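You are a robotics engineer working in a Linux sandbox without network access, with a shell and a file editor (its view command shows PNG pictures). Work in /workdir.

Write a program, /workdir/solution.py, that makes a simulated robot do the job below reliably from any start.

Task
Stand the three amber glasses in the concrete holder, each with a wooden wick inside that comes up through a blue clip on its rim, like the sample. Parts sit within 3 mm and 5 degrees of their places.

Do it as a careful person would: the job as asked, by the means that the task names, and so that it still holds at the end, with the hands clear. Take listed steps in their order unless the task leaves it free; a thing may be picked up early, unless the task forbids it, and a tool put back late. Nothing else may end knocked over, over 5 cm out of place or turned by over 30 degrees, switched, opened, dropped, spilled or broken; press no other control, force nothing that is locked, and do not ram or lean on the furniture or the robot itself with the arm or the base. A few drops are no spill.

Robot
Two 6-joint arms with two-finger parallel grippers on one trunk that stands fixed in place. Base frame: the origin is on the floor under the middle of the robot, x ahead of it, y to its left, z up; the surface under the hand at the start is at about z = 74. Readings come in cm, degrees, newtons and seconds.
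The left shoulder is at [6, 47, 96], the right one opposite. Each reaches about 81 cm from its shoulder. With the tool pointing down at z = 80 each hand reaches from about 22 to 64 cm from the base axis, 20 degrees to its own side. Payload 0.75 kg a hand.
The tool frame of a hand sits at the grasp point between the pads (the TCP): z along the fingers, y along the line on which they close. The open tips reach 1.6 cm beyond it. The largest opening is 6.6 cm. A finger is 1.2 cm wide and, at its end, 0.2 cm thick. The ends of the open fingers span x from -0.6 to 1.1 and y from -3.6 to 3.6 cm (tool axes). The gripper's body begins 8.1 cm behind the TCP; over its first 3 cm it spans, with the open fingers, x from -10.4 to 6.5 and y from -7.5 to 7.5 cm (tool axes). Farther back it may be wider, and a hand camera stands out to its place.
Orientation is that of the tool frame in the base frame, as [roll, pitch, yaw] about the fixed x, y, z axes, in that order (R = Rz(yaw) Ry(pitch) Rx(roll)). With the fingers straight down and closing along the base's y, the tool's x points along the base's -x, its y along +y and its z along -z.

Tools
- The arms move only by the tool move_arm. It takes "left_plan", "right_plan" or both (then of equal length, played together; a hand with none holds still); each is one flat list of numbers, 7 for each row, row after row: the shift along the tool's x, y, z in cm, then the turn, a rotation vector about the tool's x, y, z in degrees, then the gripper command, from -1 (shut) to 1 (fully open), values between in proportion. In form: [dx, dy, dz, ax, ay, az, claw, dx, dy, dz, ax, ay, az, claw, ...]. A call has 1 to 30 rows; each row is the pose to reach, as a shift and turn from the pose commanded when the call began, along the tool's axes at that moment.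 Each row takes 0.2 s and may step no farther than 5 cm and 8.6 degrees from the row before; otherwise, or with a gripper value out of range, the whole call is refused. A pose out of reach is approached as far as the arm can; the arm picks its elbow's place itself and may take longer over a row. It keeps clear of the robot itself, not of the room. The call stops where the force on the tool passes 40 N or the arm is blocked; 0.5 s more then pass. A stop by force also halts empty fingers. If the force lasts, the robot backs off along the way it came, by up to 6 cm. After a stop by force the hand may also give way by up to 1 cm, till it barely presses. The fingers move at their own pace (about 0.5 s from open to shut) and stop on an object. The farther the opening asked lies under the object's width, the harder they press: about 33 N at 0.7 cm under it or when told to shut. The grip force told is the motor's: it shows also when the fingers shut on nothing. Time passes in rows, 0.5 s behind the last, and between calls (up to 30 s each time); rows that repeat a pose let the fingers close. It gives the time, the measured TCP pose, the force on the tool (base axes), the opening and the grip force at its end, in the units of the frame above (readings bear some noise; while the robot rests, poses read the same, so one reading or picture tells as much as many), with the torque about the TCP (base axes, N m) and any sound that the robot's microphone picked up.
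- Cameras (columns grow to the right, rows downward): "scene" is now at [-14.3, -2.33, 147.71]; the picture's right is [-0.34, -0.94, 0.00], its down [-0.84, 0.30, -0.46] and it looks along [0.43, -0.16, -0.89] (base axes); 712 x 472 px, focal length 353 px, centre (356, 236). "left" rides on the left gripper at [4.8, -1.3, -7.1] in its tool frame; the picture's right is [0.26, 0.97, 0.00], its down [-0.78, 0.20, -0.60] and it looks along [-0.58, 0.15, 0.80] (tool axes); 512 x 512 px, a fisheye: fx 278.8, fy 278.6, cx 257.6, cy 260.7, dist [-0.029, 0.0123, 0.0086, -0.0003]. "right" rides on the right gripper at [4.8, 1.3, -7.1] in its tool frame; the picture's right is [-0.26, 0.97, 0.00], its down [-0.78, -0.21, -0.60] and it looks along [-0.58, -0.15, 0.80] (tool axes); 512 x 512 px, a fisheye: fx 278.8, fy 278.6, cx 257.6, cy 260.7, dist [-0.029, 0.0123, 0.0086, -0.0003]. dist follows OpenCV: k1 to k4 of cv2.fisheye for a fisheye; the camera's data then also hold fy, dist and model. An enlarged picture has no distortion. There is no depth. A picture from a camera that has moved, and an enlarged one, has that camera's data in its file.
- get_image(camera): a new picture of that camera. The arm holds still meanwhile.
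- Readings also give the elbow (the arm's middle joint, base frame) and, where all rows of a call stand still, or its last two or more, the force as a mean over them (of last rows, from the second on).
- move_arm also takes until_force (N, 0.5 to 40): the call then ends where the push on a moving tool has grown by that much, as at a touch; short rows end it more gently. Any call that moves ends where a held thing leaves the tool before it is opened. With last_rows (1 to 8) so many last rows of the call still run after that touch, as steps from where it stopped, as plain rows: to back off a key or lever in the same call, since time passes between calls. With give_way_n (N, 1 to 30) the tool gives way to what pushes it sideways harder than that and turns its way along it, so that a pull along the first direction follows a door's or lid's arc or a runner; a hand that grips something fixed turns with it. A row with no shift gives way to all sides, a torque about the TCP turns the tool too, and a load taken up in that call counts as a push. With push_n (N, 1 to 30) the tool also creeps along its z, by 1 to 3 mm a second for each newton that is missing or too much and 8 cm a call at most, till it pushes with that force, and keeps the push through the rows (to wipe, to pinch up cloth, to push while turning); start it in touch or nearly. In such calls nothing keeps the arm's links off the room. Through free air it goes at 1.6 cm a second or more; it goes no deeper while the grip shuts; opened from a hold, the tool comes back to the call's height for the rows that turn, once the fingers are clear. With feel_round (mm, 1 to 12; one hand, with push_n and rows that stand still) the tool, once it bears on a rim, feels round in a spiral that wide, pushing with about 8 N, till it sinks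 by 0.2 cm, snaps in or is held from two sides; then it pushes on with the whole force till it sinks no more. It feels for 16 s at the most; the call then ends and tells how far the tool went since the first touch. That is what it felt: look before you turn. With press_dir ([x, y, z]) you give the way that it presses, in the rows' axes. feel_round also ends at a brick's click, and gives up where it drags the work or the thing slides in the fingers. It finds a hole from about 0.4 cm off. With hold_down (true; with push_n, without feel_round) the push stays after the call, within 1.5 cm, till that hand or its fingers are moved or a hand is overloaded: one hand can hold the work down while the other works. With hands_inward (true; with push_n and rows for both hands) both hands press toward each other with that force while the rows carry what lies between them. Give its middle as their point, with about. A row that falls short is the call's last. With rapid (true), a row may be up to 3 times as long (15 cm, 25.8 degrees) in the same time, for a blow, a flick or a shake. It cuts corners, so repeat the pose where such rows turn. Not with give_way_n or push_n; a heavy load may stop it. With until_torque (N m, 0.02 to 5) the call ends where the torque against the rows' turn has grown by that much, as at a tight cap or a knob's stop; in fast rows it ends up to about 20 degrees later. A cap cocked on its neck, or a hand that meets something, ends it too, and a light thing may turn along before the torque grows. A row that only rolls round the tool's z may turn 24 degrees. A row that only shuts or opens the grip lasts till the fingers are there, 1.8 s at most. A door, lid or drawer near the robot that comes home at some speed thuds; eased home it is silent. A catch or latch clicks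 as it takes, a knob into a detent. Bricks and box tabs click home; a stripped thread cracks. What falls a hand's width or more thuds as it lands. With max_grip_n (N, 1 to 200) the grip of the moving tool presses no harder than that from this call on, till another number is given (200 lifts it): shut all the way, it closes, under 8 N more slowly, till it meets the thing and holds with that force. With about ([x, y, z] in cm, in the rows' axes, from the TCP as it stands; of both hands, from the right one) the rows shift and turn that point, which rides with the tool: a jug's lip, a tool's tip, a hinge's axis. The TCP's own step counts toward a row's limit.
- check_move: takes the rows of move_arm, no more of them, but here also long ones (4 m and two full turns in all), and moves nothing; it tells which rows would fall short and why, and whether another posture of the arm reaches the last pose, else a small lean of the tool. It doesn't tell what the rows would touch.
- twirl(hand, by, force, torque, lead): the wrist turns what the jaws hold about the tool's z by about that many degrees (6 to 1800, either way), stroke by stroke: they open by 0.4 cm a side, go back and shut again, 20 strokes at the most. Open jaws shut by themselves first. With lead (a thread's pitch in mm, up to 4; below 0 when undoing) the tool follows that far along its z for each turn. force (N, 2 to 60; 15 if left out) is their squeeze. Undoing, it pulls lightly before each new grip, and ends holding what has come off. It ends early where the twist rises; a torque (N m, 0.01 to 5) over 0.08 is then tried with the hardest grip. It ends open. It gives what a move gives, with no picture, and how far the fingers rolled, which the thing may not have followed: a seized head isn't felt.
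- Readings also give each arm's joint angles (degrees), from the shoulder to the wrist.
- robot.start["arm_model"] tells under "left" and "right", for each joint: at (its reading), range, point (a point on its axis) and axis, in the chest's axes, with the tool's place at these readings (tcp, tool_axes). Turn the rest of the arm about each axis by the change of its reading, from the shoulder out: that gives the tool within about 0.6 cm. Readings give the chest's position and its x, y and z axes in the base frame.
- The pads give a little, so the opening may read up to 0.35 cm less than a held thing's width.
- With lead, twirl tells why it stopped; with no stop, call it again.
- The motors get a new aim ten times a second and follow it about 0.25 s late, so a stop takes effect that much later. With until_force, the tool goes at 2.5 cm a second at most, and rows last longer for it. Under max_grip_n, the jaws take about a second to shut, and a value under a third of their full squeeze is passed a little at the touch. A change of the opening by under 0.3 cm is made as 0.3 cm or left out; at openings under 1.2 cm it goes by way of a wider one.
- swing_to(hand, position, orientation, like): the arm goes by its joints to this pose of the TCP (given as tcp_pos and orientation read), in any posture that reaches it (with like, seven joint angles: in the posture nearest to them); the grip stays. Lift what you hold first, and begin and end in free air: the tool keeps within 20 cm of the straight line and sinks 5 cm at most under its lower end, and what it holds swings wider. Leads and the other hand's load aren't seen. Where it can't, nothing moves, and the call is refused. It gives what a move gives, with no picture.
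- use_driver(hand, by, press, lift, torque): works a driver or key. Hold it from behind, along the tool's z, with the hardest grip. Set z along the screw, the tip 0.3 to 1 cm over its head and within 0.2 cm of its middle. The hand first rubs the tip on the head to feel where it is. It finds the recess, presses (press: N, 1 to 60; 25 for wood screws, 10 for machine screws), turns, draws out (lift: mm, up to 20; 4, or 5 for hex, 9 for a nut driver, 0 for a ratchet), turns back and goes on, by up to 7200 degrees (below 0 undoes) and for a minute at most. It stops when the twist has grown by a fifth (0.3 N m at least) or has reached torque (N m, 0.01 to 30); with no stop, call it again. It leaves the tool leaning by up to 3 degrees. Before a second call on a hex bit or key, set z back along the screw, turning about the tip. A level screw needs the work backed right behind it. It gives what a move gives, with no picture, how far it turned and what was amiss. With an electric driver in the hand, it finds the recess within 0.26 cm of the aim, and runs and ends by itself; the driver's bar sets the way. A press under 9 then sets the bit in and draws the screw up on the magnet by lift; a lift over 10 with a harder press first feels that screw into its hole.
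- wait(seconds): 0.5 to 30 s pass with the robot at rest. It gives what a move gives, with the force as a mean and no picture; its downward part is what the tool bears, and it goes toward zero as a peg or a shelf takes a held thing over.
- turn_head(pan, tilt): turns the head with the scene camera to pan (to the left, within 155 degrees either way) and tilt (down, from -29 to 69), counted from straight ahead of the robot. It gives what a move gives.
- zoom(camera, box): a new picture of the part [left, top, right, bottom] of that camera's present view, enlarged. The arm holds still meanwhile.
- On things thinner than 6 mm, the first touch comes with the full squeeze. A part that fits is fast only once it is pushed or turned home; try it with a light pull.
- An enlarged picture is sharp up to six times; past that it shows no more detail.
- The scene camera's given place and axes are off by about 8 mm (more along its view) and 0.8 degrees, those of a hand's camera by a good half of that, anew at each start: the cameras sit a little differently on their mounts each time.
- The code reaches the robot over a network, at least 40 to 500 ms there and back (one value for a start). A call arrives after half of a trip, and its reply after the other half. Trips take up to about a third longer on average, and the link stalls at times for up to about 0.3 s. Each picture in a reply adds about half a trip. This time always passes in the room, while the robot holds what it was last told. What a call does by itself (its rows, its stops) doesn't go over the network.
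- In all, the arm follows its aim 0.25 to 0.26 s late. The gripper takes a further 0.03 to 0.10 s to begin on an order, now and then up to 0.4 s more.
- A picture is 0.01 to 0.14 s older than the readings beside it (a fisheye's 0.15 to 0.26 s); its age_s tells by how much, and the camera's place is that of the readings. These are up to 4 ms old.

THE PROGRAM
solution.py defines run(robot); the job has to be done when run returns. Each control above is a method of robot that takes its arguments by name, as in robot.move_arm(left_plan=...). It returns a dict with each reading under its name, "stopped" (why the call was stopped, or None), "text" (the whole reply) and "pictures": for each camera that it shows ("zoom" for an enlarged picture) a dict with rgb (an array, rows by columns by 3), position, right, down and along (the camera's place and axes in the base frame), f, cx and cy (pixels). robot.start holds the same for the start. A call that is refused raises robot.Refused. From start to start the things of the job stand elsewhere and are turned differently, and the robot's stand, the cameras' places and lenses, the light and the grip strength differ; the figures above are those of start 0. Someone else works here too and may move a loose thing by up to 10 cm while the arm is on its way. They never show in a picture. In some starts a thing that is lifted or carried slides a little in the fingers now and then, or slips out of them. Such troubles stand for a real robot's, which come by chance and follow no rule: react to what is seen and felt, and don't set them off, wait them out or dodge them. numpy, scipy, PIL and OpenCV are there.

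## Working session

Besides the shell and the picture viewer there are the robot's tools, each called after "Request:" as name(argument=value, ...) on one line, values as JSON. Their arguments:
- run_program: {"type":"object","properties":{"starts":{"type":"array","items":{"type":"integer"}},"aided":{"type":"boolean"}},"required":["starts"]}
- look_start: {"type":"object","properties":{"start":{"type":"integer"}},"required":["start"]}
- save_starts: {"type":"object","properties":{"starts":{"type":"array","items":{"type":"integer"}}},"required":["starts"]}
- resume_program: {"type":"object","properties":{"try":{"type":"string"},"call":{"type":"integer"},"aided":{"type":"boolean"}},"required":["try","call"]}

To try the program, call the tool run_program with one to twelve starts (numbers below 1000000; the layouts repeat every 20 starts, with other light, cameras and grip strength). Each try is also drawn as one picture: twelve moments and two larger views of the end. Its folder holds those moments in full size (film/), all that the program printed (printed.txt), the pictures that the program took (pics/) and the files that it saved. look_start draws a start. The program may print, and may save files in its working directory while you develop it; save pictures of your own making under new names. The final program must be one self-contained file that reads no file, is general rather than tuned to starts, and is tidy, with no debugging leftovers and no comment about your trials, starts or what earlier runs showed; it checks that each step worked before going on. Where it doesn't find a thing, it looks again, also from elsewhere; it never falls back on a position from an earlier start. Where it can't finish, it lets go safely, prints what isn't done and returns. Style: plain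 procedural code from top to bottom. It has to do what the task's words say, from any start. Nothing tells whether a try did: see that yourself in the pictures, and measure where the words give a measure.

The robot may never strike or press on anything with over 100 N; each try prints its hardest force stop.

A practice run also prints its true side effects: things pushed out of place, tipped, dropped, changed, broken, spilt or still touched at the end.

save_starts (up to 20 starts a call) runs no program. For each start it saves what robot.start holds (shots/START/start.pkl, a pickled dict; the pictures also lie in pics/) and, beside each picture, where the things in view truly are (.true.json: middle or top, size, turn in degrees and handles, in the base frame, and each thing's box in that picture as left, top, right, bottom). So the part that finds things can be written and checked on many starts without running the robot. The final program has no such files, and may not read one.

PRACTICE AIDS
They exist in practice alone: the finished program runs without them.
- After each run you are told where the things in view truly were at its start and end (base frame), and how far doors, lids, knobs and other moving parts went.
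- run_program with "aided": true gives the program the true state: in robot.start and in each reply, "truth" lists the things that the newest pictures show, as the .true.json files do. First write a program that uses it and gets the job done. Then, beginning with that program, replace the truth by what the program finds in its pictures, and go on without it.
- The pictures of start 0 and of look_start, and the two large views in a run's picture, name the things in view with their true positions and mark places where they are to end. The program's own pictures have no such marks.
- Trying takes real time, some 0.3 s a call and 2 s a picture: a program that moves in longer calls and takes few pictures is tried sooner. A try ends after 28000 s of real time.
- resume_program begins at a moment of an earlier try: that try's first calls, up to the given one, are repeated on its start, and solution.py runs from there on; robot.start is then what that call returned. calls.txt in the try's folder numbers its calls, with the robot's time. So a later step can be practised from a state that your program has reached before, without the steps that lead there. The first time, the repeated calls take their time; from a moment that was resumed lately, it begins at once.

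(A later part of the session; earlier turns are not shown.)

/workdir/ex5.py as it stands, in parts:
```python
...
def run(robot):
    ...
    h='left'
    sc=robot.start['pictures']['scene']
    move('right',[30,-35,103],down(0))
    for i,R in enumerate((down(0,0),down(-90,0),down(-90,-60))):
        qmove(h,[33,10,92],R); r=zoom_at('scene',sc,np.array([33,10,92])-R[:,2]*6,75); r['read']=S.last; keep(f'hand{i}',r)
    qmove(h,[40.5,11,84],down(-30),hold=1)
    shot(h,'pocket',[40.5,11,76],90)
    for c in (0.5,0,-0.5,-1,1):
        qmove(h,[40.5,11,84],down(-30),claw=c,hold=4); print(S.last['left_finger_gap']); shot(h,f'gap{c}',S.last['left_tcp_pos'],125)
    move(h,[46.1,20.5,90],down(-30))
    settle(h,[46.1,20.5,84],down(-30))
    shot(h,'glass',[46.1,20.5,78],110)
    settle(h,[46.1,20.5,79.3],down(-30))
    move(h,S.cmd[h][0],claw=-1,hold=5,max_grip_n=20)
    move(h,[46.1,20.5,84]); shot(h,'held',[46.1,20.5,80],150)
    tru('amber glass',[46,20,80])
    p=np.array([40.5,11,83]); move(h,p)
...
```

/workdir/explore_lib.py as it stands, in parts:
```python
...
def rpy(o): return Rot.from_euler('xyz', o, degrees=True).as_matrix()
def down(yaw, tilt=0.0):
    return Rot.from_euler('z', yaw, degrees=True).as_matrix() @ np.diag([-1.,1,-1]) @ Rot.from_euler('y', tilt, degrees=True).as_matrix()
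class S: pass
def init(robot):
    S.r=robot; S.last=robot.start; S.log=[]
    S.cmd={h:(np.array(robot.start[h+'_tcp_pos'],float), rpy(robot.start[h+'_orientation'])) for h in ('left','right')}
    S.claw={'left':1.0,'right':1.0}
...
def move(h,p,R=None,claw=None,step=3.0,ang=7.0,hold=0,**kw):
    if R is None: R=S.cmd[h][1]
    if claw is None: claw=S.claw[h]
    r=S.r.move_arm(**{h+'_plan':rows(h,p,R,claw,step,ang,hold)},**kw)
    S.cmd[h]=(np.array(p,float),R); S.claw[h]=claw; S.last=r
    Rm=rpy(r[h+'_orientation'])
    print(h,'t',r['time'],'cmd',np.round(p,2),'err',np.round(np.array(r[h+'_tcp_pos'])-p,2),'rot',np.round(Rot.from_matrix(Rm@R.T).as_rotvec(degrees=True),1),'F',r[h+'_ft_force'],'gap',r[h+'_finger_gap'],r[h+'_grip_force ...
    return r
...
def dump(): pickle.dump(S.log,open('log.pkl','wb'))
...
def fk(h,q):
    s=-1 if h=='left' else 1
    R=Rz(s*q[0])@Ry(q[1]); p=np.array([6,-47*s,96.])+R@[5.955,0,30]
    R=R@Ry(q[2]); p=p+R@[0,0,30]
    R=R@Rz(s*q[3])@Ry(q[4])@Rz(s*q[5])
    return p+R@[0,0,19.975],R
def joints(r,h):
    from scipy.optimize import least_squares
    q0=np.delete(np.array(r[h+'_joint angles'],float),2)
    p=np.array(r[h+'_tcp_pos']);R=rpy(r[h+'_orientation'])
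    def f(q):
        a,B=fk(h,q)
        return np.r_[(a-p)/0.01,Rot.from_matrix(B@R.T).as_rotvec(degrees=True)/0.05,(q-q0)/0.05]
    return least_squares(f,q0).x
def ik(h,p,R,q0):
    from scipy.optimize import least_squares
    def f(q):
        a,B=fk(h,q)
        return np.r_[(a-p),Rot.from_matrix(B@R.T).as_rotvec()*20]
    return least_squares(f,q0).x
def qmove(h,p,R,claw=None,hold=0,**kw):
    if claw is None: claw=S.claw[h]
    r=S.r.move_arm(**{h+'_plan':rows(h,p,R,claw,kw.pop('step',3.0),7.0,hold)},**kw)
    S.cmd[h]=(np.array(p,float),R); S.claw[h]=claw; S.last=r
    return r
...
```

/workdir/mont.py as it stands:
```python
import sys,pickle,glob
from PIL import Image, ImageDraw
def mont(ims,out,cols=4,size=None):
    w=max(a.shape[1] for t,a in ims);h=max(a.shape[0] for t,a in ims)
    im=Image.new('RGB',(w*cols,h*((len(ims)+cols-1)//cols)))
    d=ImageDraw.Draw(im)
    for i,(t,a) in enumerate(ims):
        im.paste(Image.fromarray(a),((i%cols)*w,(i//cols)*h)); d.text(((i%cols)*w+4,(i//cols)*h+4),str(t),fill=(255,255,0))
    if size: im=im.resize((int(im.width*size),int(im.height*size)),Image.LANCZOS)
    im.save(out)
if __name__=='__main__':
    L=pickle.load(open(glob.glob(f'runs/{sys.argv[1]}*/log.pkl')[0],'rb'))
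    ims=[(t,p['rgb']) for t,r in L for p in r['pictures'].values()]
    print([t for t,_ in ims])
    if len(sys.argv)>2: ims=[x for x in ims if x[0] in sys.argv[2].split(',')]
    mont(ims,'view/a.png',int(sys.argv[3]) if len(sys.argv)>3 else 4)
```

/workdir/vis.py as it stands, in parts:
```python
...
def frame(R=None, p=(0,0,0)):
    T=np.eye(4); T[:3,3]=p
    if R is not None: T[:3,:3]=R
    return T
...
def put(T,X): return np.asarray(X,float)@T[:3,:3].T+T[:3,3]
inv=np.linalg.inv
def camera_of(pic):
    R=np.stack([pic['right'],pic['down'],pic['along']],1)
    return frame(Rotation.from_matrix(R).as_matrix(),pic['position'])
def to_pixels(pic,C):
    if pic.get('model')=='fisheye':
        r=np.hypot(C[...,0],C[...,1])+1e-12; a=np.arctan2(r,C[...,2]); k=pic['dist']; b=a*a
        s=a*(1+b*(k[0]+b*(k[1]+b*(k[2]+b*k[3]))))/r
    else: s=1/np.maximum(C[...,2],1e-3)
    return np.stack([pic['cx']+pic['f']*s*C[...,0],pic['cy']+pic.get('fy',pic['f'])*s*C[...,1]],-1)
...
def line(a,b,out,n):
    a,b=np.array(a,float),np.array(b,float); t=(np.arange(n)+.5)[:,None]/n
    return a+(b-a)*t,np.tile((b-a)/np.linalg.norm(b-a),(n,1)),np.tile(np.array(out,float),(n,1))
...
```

Request:
run_program(starts=[0], aided=true)

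```text
start 0: the program ran to its end; ended at 76 s after 86 calls; force stops 0; side effects: wk wick0 is still touched; picture: runs/007_start0/film.png
truly, at the start (base frame, cm): amber glass middle [46.1, 20.5, 76.9], turned 135.0 degrees; wooden wick middle [44.3, -15.5, 79.4], turned -73.0 degrees; blue centring clip middle [31.0, -21.9, 75.1], turned -115.0 degrees; amber glass middle [30.1, -9.2, 76.9], turned 11.0 degrees; wooden wick middle [45.0, -19.7, 79.4], turned -93.0 degrees; blue centring clip middle [27.8, 10.7, 75.1], turned 104.0 degrees; amber glass middle [31.4, 20.3, 76.9], turned 149.0 degrees; wooden wick middle [45.6, -23.8, 79.4], turned -66.0 degrees; blue centring clip middle [37.7, -36.3, 75.1], turned 42.0 degrees; wick rack middle [45.0, -19.7, 74.9], turned -81.0 degrees; grey concrete holder middle [40.5, 3.0, 75.1], turned -90.0 degrees; desk socket switch middle [52.3, -25.5, 77.0], turned to 12.0 degrees (shut -12.0, open 12.0); warming table plug middle [52.6, -29.7, 78.0], turned 90.0 degrees; glued sample middle [36.3, 29.7, 79.5], turned -90.0 degrees; green felt pad middle [53.0, 15.0, 75.1]; black bottle cap middle [61.0, 21.0, 83.2], turned 74.0 degrees
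truly, at the end (base frame, cm): amber glass middle [40.6, 11.1, 78.1], turned 134.0 degrees; wooden wick middle [35.4, 0.9, 93.5], turned -177.0 degrees; blue centring clip middle [31.0, -21.9, 75.1], turned -115.0 degrees; amber glass middle [30.1, -9.2, 76.9], turned 11.0 degrees; wooden wick middle [44.9, -20.0, 79.4], turned -92.0 degrees; blue centring clip middle [27.8, 10.7, 75.1], turned 104.0 degrees; amber glass middle [31.4, 20.3, 76.9], turned 149.0 degrees; wooden wick middle [45.6, -24.1, 79.4], turned -65.0 degrees; blue centring clip middle [37.7, -36.3, 75.1], turned 42.0 degrees; grey concrete holder middle [40.5, 3.0, 75.1], turned -90.0 degrees; green felt pad middle [53.0, 15.0, 75.1]; glued sample middle [36.3, 29.7, 79.5], turned -90.0 degrees; lavender oil bottle middle [61.0, 21.0, 78.8], turned 74.0 degrees; wick rack middle [44.9, -20.0, 74.9], turned -80.0 degrees; rose oil bottle middle [64.0, 13.0, 78.8], turned 105.0 degrees; gift box lid middle [55.0, 34.5, 77.1], turned 86.0 degrees
truly, parts that move: desk socket switch turns from -12 (shut) to 12 (open) degrees: 12 at the start, 12 to 12 on the way, 12 at the end; scale tare key slides from 0 (shut) to 2 (open) mm: -0 at the start, -0 to -0 on the way, -0 at the end; brown clothes peg jaw turns from 0 (shut) to 12 (open) degrees: -0 at the start, -0 to -0 on the way, -0 at the end
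 [40.4 11.1 79.8] err [-0.01 -0.29  0.81] rot [-0.2 -0.1 -0. ] F [-2.6, 2.6, 8.1] gap 4.92 19.6 None []
   truth amber glass [40.5, 11.1, 78.4] 135.0 0 [75.4, 81.3]
left t 44.9 cmd [40.4 11.1 79.4] err [ 0.05 -0.29  1.17] rot [-0.3 -0.2 -0. ] F [-2.6, 2.0, 12.1] gap 4.92 19.0 None []
   truth amber glass [40.6, 11.1, 78.3] 134.0 0 [75.4, 81.3]
left t 45.7 cmd [40.4 11.1 79. ] err [ 0.1  -0.31  1.28] rot [-0.4 -0.2 -0. ] F [-2.0, 2.4, 13.8] gap 4.92 19.3 None []
   truth amber glass [40.6, 11.1, 78.1] 134.0 0 [75.2, 81.0]
left t 48.4 cmd [40.4 11.1 79. ] err [ 0.13 -0.28  1.3 ] rot [-0.2 -0.4 -0. ] F [0.2, -0.3, 0.5] gap 6.6 0.0 None []
left t 49.5 cmd [40.4 11.1 85. ] err [-0.31  0.14 -1.1 ] rot [ 0.9  0.8 -0. ] F [-0.2, -0.2, -5.1] gap 6.6 0.0 None []
   truth amber glass [40.6, 11.1, 78.1] 134.0 0 [75.2, 81.0]
left t 52.0 cmd [ 33  25 100] err [ 0.03 -0.37 -0.2 ] rot [-0.3  0.  -0.7] F [6.0, -5.2, -0.1] gap 6.6 0.1 None []
right t 55.8 cmd [ 44.3 -15.5  92. ] err [ 0.13 -0.47  0.03] rot [-0.3  0.3 -0.8] F [-10.2, -8.4, -2.0] gap 3.3 0.0 None []
right t 57.0 cmd [ 44.3 -15.5  87.5] err [ 0.56 -0.1   0.61] rot [ 0.3 -0.3 -0.8] F [2.3, 1.1, 4.4] gap 3.3 0.1 None []
right t 57.7 cmd [ 43.8  -15.41  86.95] err [ 0.5  -0.06  0.33] rot [ 0.2 -0.3 -0.2] F [4.1, 1.9, 2.3] gap 3.3 0.1 None []
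right t 58.5 cmd [ 43.8  -15.44  87.15] err [ 0.41 -0.06 -0.02] rot [ 0.2 -0.2 -0.2] F [2.8, 3.0, 0.7] gap 3.3 0.1 None []
right t 59.9 cmd [ 44.3 -15.5  83.7] err [0.27 0.29 0.63] rot [ 0.5 -0.5 -0.2] F [2.4, 2.0, 2.5] gap 3.3 0.0 None []
right t 60.6 cmd [ 44.06 -15.76  83.13] err [0.2  0.29 0.45] rot [ 0.3 -0.4 -0.2] F [2.0, 2.4, 3.1] gap 3.3 0.0 None []
right t 61.4 cmd [ 44.09 -15.79  83.24] err [0.12 0.27 0.24] rot [ 0.3 -0.3 -0.1] F [2.5, 2.9, 1.0] gap 3.3 0.0 None []
right t 64.4 cmd [ 44.09 -15.79  83.24] err [0.06 0.14 0.22] rot [-0.1 -0.1 -0.1] F [-1.4, -0.5, 2.7] gap 0.07 29.3 None []
right t 66.2 cmd [ 44.3 -15.5  92. ] err [-0.22 -0.13 -1.25] rot [-1.   1.2 -0.1] F [-1.3, -1.1, -5.0] gap 0.03 32.6 None []
   truth wooden wick [44.4, -15.7, 86.8] -69.0 2 [82.1, 91.5]
right t 68.7 cmd [36  0 98] err [ 0.15 -0.02 -0.01] rot [-0.5 -0.3  0.2] F [-9.6, -15.4, -4.5] gap 0.03 33.2 None []
left t 72.3 cmd [36  9 93] err [-0.43  0.02  0.14] rot [ 0.3  0.  -0.2] F [-5.9, 3.9, 2.0] gap 6.6 0.0 None []
right t 75.5 cmd [36  0 98] err [ 0.13  0.08 -0.46] rot [-0.6 -0.1  0.7] F [8.3, 12.3, 4.5] gap 0.03 33.1 None []
   truth wooden wick [35.4, 0.9, 93.6] -177.0 5 [88.8, 98.3]
```

```bash
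cd /workdir; python3 mont.py 007 pocketz,glassz,heldz,overz,inz,stoodz,wickz,wickheldz,wsidez,wbasez,wside2z,wtopz
```

```text
['hand0', 'hand1', 'hand2', 'pocket', 'pocketz', 'gap0.5', 'gap0.5z', 'gap0', 'gap0z', 'gap-0.5', 'gap-0.5z', 'gap-1', 'gap-1z', 'gap1', 'gap1z', 'glass', 'glassz', 'held', 'heldz', 'over', 'overz', 'in', 'inz', 'stood', 'stoodz', 'wick', 'wickz', 'wickheld', 'wickheldz', 'wside', 'wsidez', 'wbase', 'wbasez', 'wtop', 'wtopz', 'wside2', 'wside2z', 'wbase2', 'wbase2z']
```

View /workdir/view/a.png

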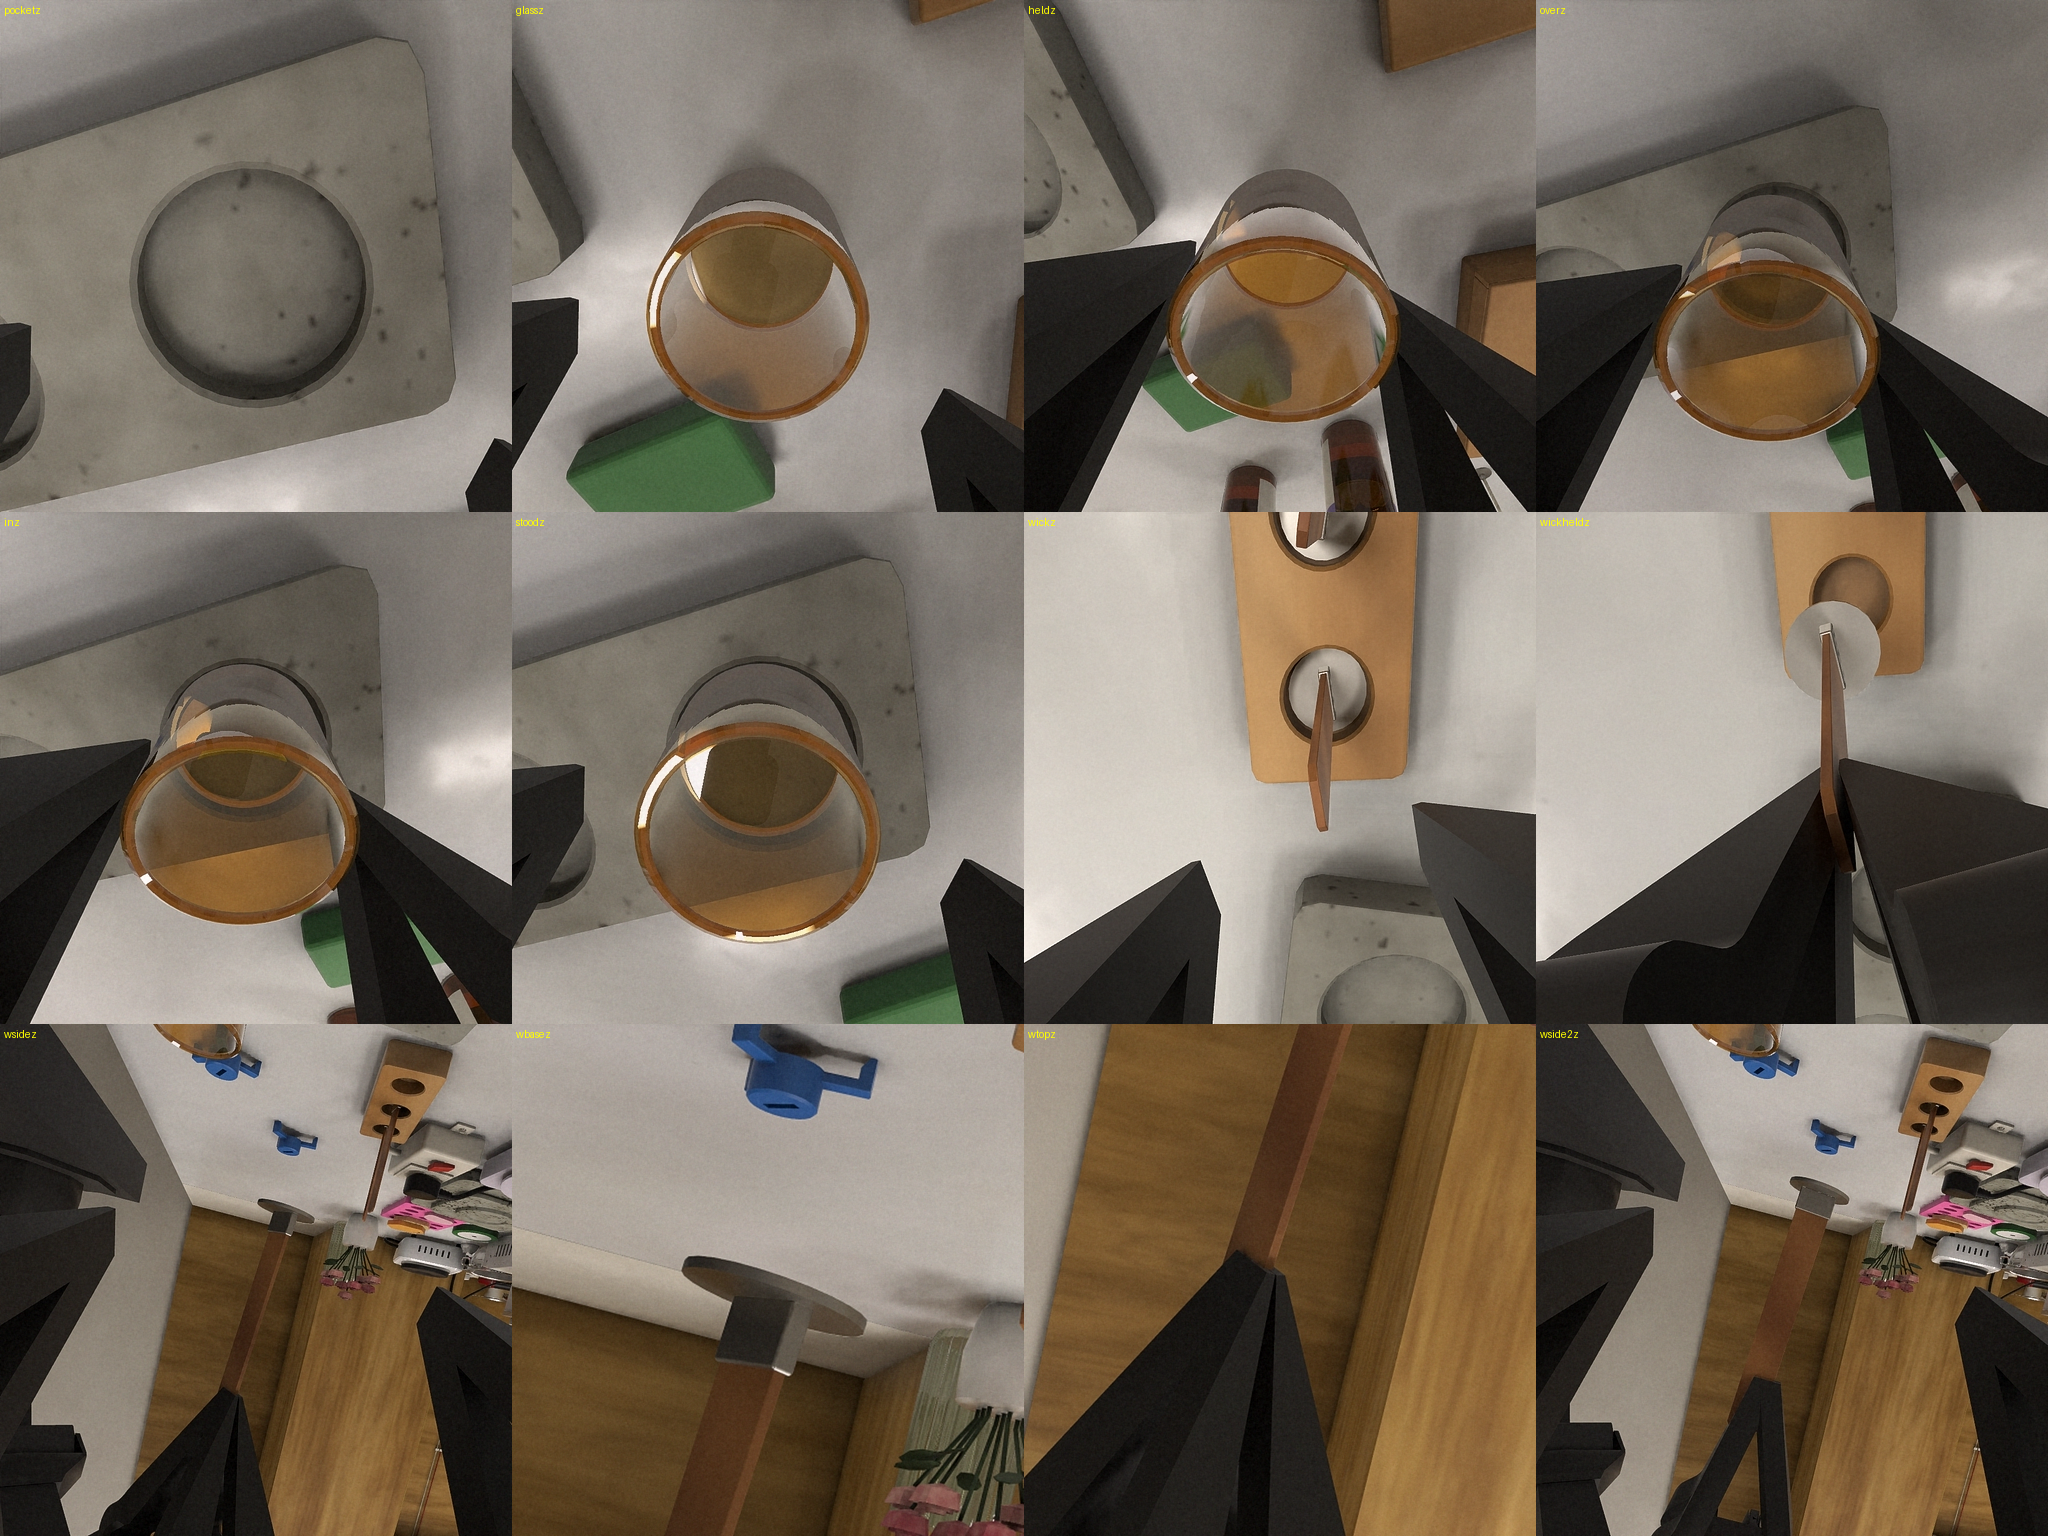

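```bash
cd /workdir && sed -n 8,48p runs/007_start0/printed.txt | cut -c1-150; python3 - <<'EOF'
import pickle
from vis import *
from explore_lib import rpy
from mont import mont
L=dict(pickle.load(open('runs/007_start0/log.pkl','rb')))
ims=[]
for i in range(3):
    r=L[f'hand{i}'];pic=r['pictures']['zoom'];a=cv2.convertScaleAbs(pic['rgb'],alpha=1.8)
    T=inv(camera_of(pic))@frame(rpy(r['read']['left_orientation']),r['read']['left_tcp_pos'])
    def box(x,y,z,c):
        V=np.array([[i,j,k] for i in x for j in y for k in z]);uv=to_pixels(pic,put(T,V))
        for p in range(8):
            for q in range(p):
                if bin(p^q).count('1')==1: cv2.line(a,tuple(uv[p].astype(int)),tuple(uv[q].astype(int)),c,1)
    box((-10.4,6.5),(-7.5,7.5),(-11.1,-8.1),(255,0,0)); box((-.6,.6),(-3.5,3.5),(0,1.6),(0,255,0)); box((3.8,5.8),(-2.3,-.3),(-8.1,-6.1),(0,255,255))
    ims.append((i,a[:,60:650]))
mont(ims,'view/a.png',3)
EOF
```

```text
left t 26.3 cmd [46.1 20.5 84. ] err [ 0.14 -0.31  0.62] rot [-0.5 -0.1 -0. ] F [1.7, -0.5, 3.2] gap 6.6 0.2 None []
left t 27.1 cmd [45.97 20.78 83.44] err [ 0.05 -0.44  0.52] rot [-0.6 -0.2 -0.1] F [-0.3, -2.0, 3.8] gap 6.6 0.1 None []
left t 27.9 cmd [46.05 20.92 83.48] err [ 0.04 -0.46  0.48] rot [-0.7 -0.2 -0.2] F [1.1, -0.6, 1.7] gap 6.6 0.1 None []
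left t 29.2 cmd [46.1 20.5 79.3] err [ 0.2  -0.19  0.62] rot [-0.5 -0.1 -0.2] F [0.7, -0.3, 2.4] gap 6.6 0.1 None []
left t 30.0 cmd [45.92 20.67 78.74] err [ 0.2  -0.23  0.52] rot [-0.6 -0.1 -0.2] F [1.8, -1.9, 3.2] gap 6.6 0.0 None []
left t 32.4 cmd [45.92 20.67 78.74] err [ 0.15 -0.19  0.36] rot [-0.6 -0.2 -0.1] F [-3.0, 2.3, 3.6] gap 4.92 19.1 None []
left t 33.4 cmd [46.1 20.5 84. ] err [-0.42  0.23 -1.21] rot [ 0.5  1.6 -0.1] F [1.6, -0.3, -6.7] gap 4.92 19.0 None []
   truth amber glass [45.7, 20.9, 80.6] 135.0 2 [77.6, 83.6]
left t 35.1 cmd [40.5 11.  83. ] err [-0.27  0.14  0.1 ] rot [-0.1  0.3 -0.2] F [-7.9, 8.9, 0.6] gap 4.92 19.3 None []
   truth amber glass [40.4, 11.4, 80.8] 135.0 0 [77.9, 83.8]
left t 35.9 cmd [40.6 10.6 82.7] err [-0.05  0.19  0.12] rot [0.  0.2 0. ] F [-7.3, 9.5, 0.7] gap 4.92 19.2 None []
   truth amber glass [40.7, 11.1, 80.6] 135.0 0 [77.6, 83.5]
left t 36.7 cmd [40.4 10.5 82.6] err [0.11 0.19 0.22] rot [-0.   0.1  0.2] F [-3.4, 4.9, 0.3] gap 4.92 19.2 None []
   truth amber glass [40.7, 11.0, 80.6] 135.0 0 [77.6, 83.5]
left t 37.5 cmd [40.2 10.5 82. ] err [ 0.29 -0.08  0.54] rot [-0.5 -0.2  0.1] F [0.1, -0.3, 3.1] gap 4.92 19.3 None []
   truth amber glass [40.7, 10.7, 80.3] 135.0 0 [77.4, 83.2]
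left t 38.3 cmd [40.  10.8 81.7] err [ 0.25 -0.11  0.3 ] rot [-0.3 -0.1  0.1] F [2.5, -2.7, 1.0] gap 4.92 18.8 None []
   truth amber glass [40.4, 10.9, 79.7] 135.0 0 [76.8, 82.7]
left t 39.4 cmd [40.1 10.9 81.6] err [ 0.13 -0.19  0.34] rot [-0.3 -0.1  0.1] F [3.4, -2.5, 1.2] gap 4.92 18.7 None []
   truth amber glass [40.4, 11.0, 79.7] 135.0 0 [76.8, 82.6]
left t 40.2 cmd [40.2 10.9 81.5] err [ 0.04 -0.21  0.43] rot [-0.3 -0.2  0.1] F [-0.2, -0.5, 1.4] gap 4.92 19.6 None []
   truth amber glass [40.4, 10.9, 79.7] 135.0 0 [76.7, 82.6]
left t 41.0 cmd [40.3 11.  81. ] err [-0.03 -0.35  0.5 ] rot [-0.3 -0.2  0.1] F [-1.8, 0.4, 3.1] gap 4.92 19.1 None []
   truth amber glass [40.4, 10.9, 79.2] 135.0 0 [76.3, 82.2]
left t 41.7 cmd [40.4 11.1 81. ] err [-0.1  -0.46  0.47] rot [-0.4 -0.2 -0. ] F [0.9, -1.2, 2.1] gap 4.92 19.1 None []
left t 42.5 cmd [40.4 11.1 80.6] err [-0.04 -0.42  0.49] rot [-0.3 -0.2 -0. ] F [-0.6, -0.8, 2.4] gap 4.92 18.9 None []
   truth amber glass [40.5, 10.9, 78.8] 135.0 0 [75.9, 81.7]
left t 43.3 cmd [40.4 11.1 80.2] err [-0.04 -0.33  0.54] rot [-0.3 -0.2  0.1] F [-1.4, -0.9, 4.2] gap 4.92 19.0 None []
   truth amber glass [40.5, 11.0, 78.5] 135.0 0 [75.6, 81.4]
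left t 44.1 cmd [40.4 11.1 79.8] err [-0.01 -0.29  0.81] rot [-0.2 -0.1 -0. ] F [-2.6, 2.6, 8.1] gap 4.92 19.6 None []
   truth amber glass [40.5, 11.1, 78.4] 135.0 0 [75.4, 81.3]
left t 44.9 cmd [40.4 11.1 79.4] err [ 0.05 -0.29  1.17] rot [-0.3 -0.2 -0. ] F [-2.6, 2.0, 12.1] gap 4.92 19.0 None []
   truth amber glass [40.6, 11.1, 78.3] 134.0 0 [75.4, 81.3]
left t 45.7 cmd [40.4 11.1 79. ] err [ 0.1  -0.31  1.28] rot [-0.4 -0.2 -0. ] F [-2.0, 2.4, 13.8] gap 4.92 19.3 None []
   truth amber glass [40.6, 11.1, 78.1] 134.0 0 [75.2, 81.0]
left t 48.4 cmd [40.4 11.1 79. ] err [ 0.13 -0.28  1.3 ] rot [-0.2 -0.4 -0. ] F [0.2, -0.3, 0.5] gap 6.6 0.0 None []
left t 49.5 cmd [40.4 11.1 85. ] err [-0.31  0.14 -1.1 ] rot [ 0.9  0.8 -0. ] F [-0.2, -0.2, -5.1] gap 6.6 0.0 None []
   truth amber glass [40.6, 11.1, 78.1] 134.0 0 [75.2, 81.0]
left t 52.0 cmd [ 33  25 100] err [ 0.03 -0.37 -0.2 ] rot [-0.3  0.  -0.7] F [6.0, -5.2, -0.1] gap 6.6 0.1 None []
right t 55.8 cmd [ 44.3 -15.5  92. ] err [ 0.13 -0.47  0.03] rot [-0.3  0.3 -0.8] F [-10.2, -8.4, -2.0] gap 3.3 0.0 None []
right t 57.0 cmd [ 44.3 -15.5  87.5] err [ 0.56 -0.1   0.61] rot [ 0.3 -0.3 -0.8] F [2.3, 1.1, 4.4] gap 3.3 0.1 None []
```

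View /workdir/view/a.png

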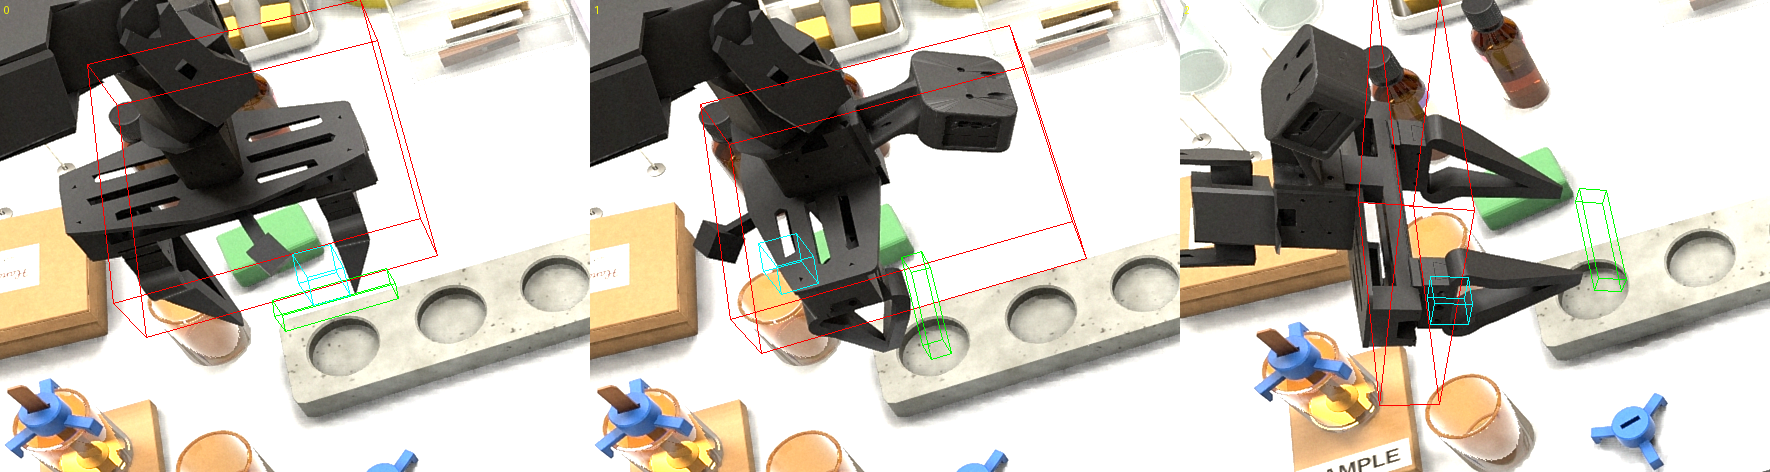

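```bash
cd /workdir && cat > ex6.py <<'EOF'
def run(robot):
    init(robot); np.set_printoptions(precision=2,suppress=True,linewidth=170)
    data=[]
    def play(h,Q,**kw):
        p0,R0=S.cmd[h]; out=[]
        for q in Q:
            p,R=fk(h,q); out+=list(R0.T@(p-p0))+list(Rot.from_matrix(R0.T@R).as_rotvec(degrees=True))+[1.0]
        r=robot.move_arm(**{h+'_plan':[float(v) for v in out]},**kw); S.cmd[h]=(p,R); S.last=r
        return r
    for h,s in (('left',1),('right',-1)):
        o='right' if h=='left' else 'left'
        qmove(o,[30,-s*35,103],down(0))
        for P,R in (([36,s*20,92],down(-s*40,0)),([50,s*0,92],down(-s*45,-30))):
            r=qmove(h,P,R); q0=ik(h,np.array(P,float),R,joints(r,h))
            for n,amp in ((6,3),(3,1.5),(1,1.5)):
              for sg in ([1,1,1,1,1,1],[-1,-1,-1,-1,-1,-1],[1,-1,1,-1,1,-1],[-1,1,-1,1,-1,1]):
                sg=np.array(sg); qc=ik(h,*S.cmd[h],q0)
                Q=[qc+sg*amp*(i+1)/n for i in range(n)]
                r=play(h,Q); e=Q[-1]-joints(r,h)
                r2=robot.wait(seconds=1); e2=Q[-1]-joints(r2,h)
                print(h,n,sg,'lag',e*sg,'after 1s',(e2-e)*sg)
                data.append((h,P,n,sg,e,e2))
    pickle.dump(data,open('fr.pkl','wb'))
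    r=robot.check_move(right_plan=[0,0,0,0,0,0,1]); print(r['text']); print(S.cmd['right'][0])
    r=robot.check_move(right_plan=[0,0,30,0,0,0,1]); print(r['text'])
    for i in range(2):
        r=robot.swing_to(hand='right',position=[45,-5,95+i],orientation=[180,0,180]); print(r['right_tcp_pos'],r['right_orientation'],r['time'],r['stopped'])
EOF
cat explore_lib.py ex6.py > solution.py
```

```text
(no output)
```

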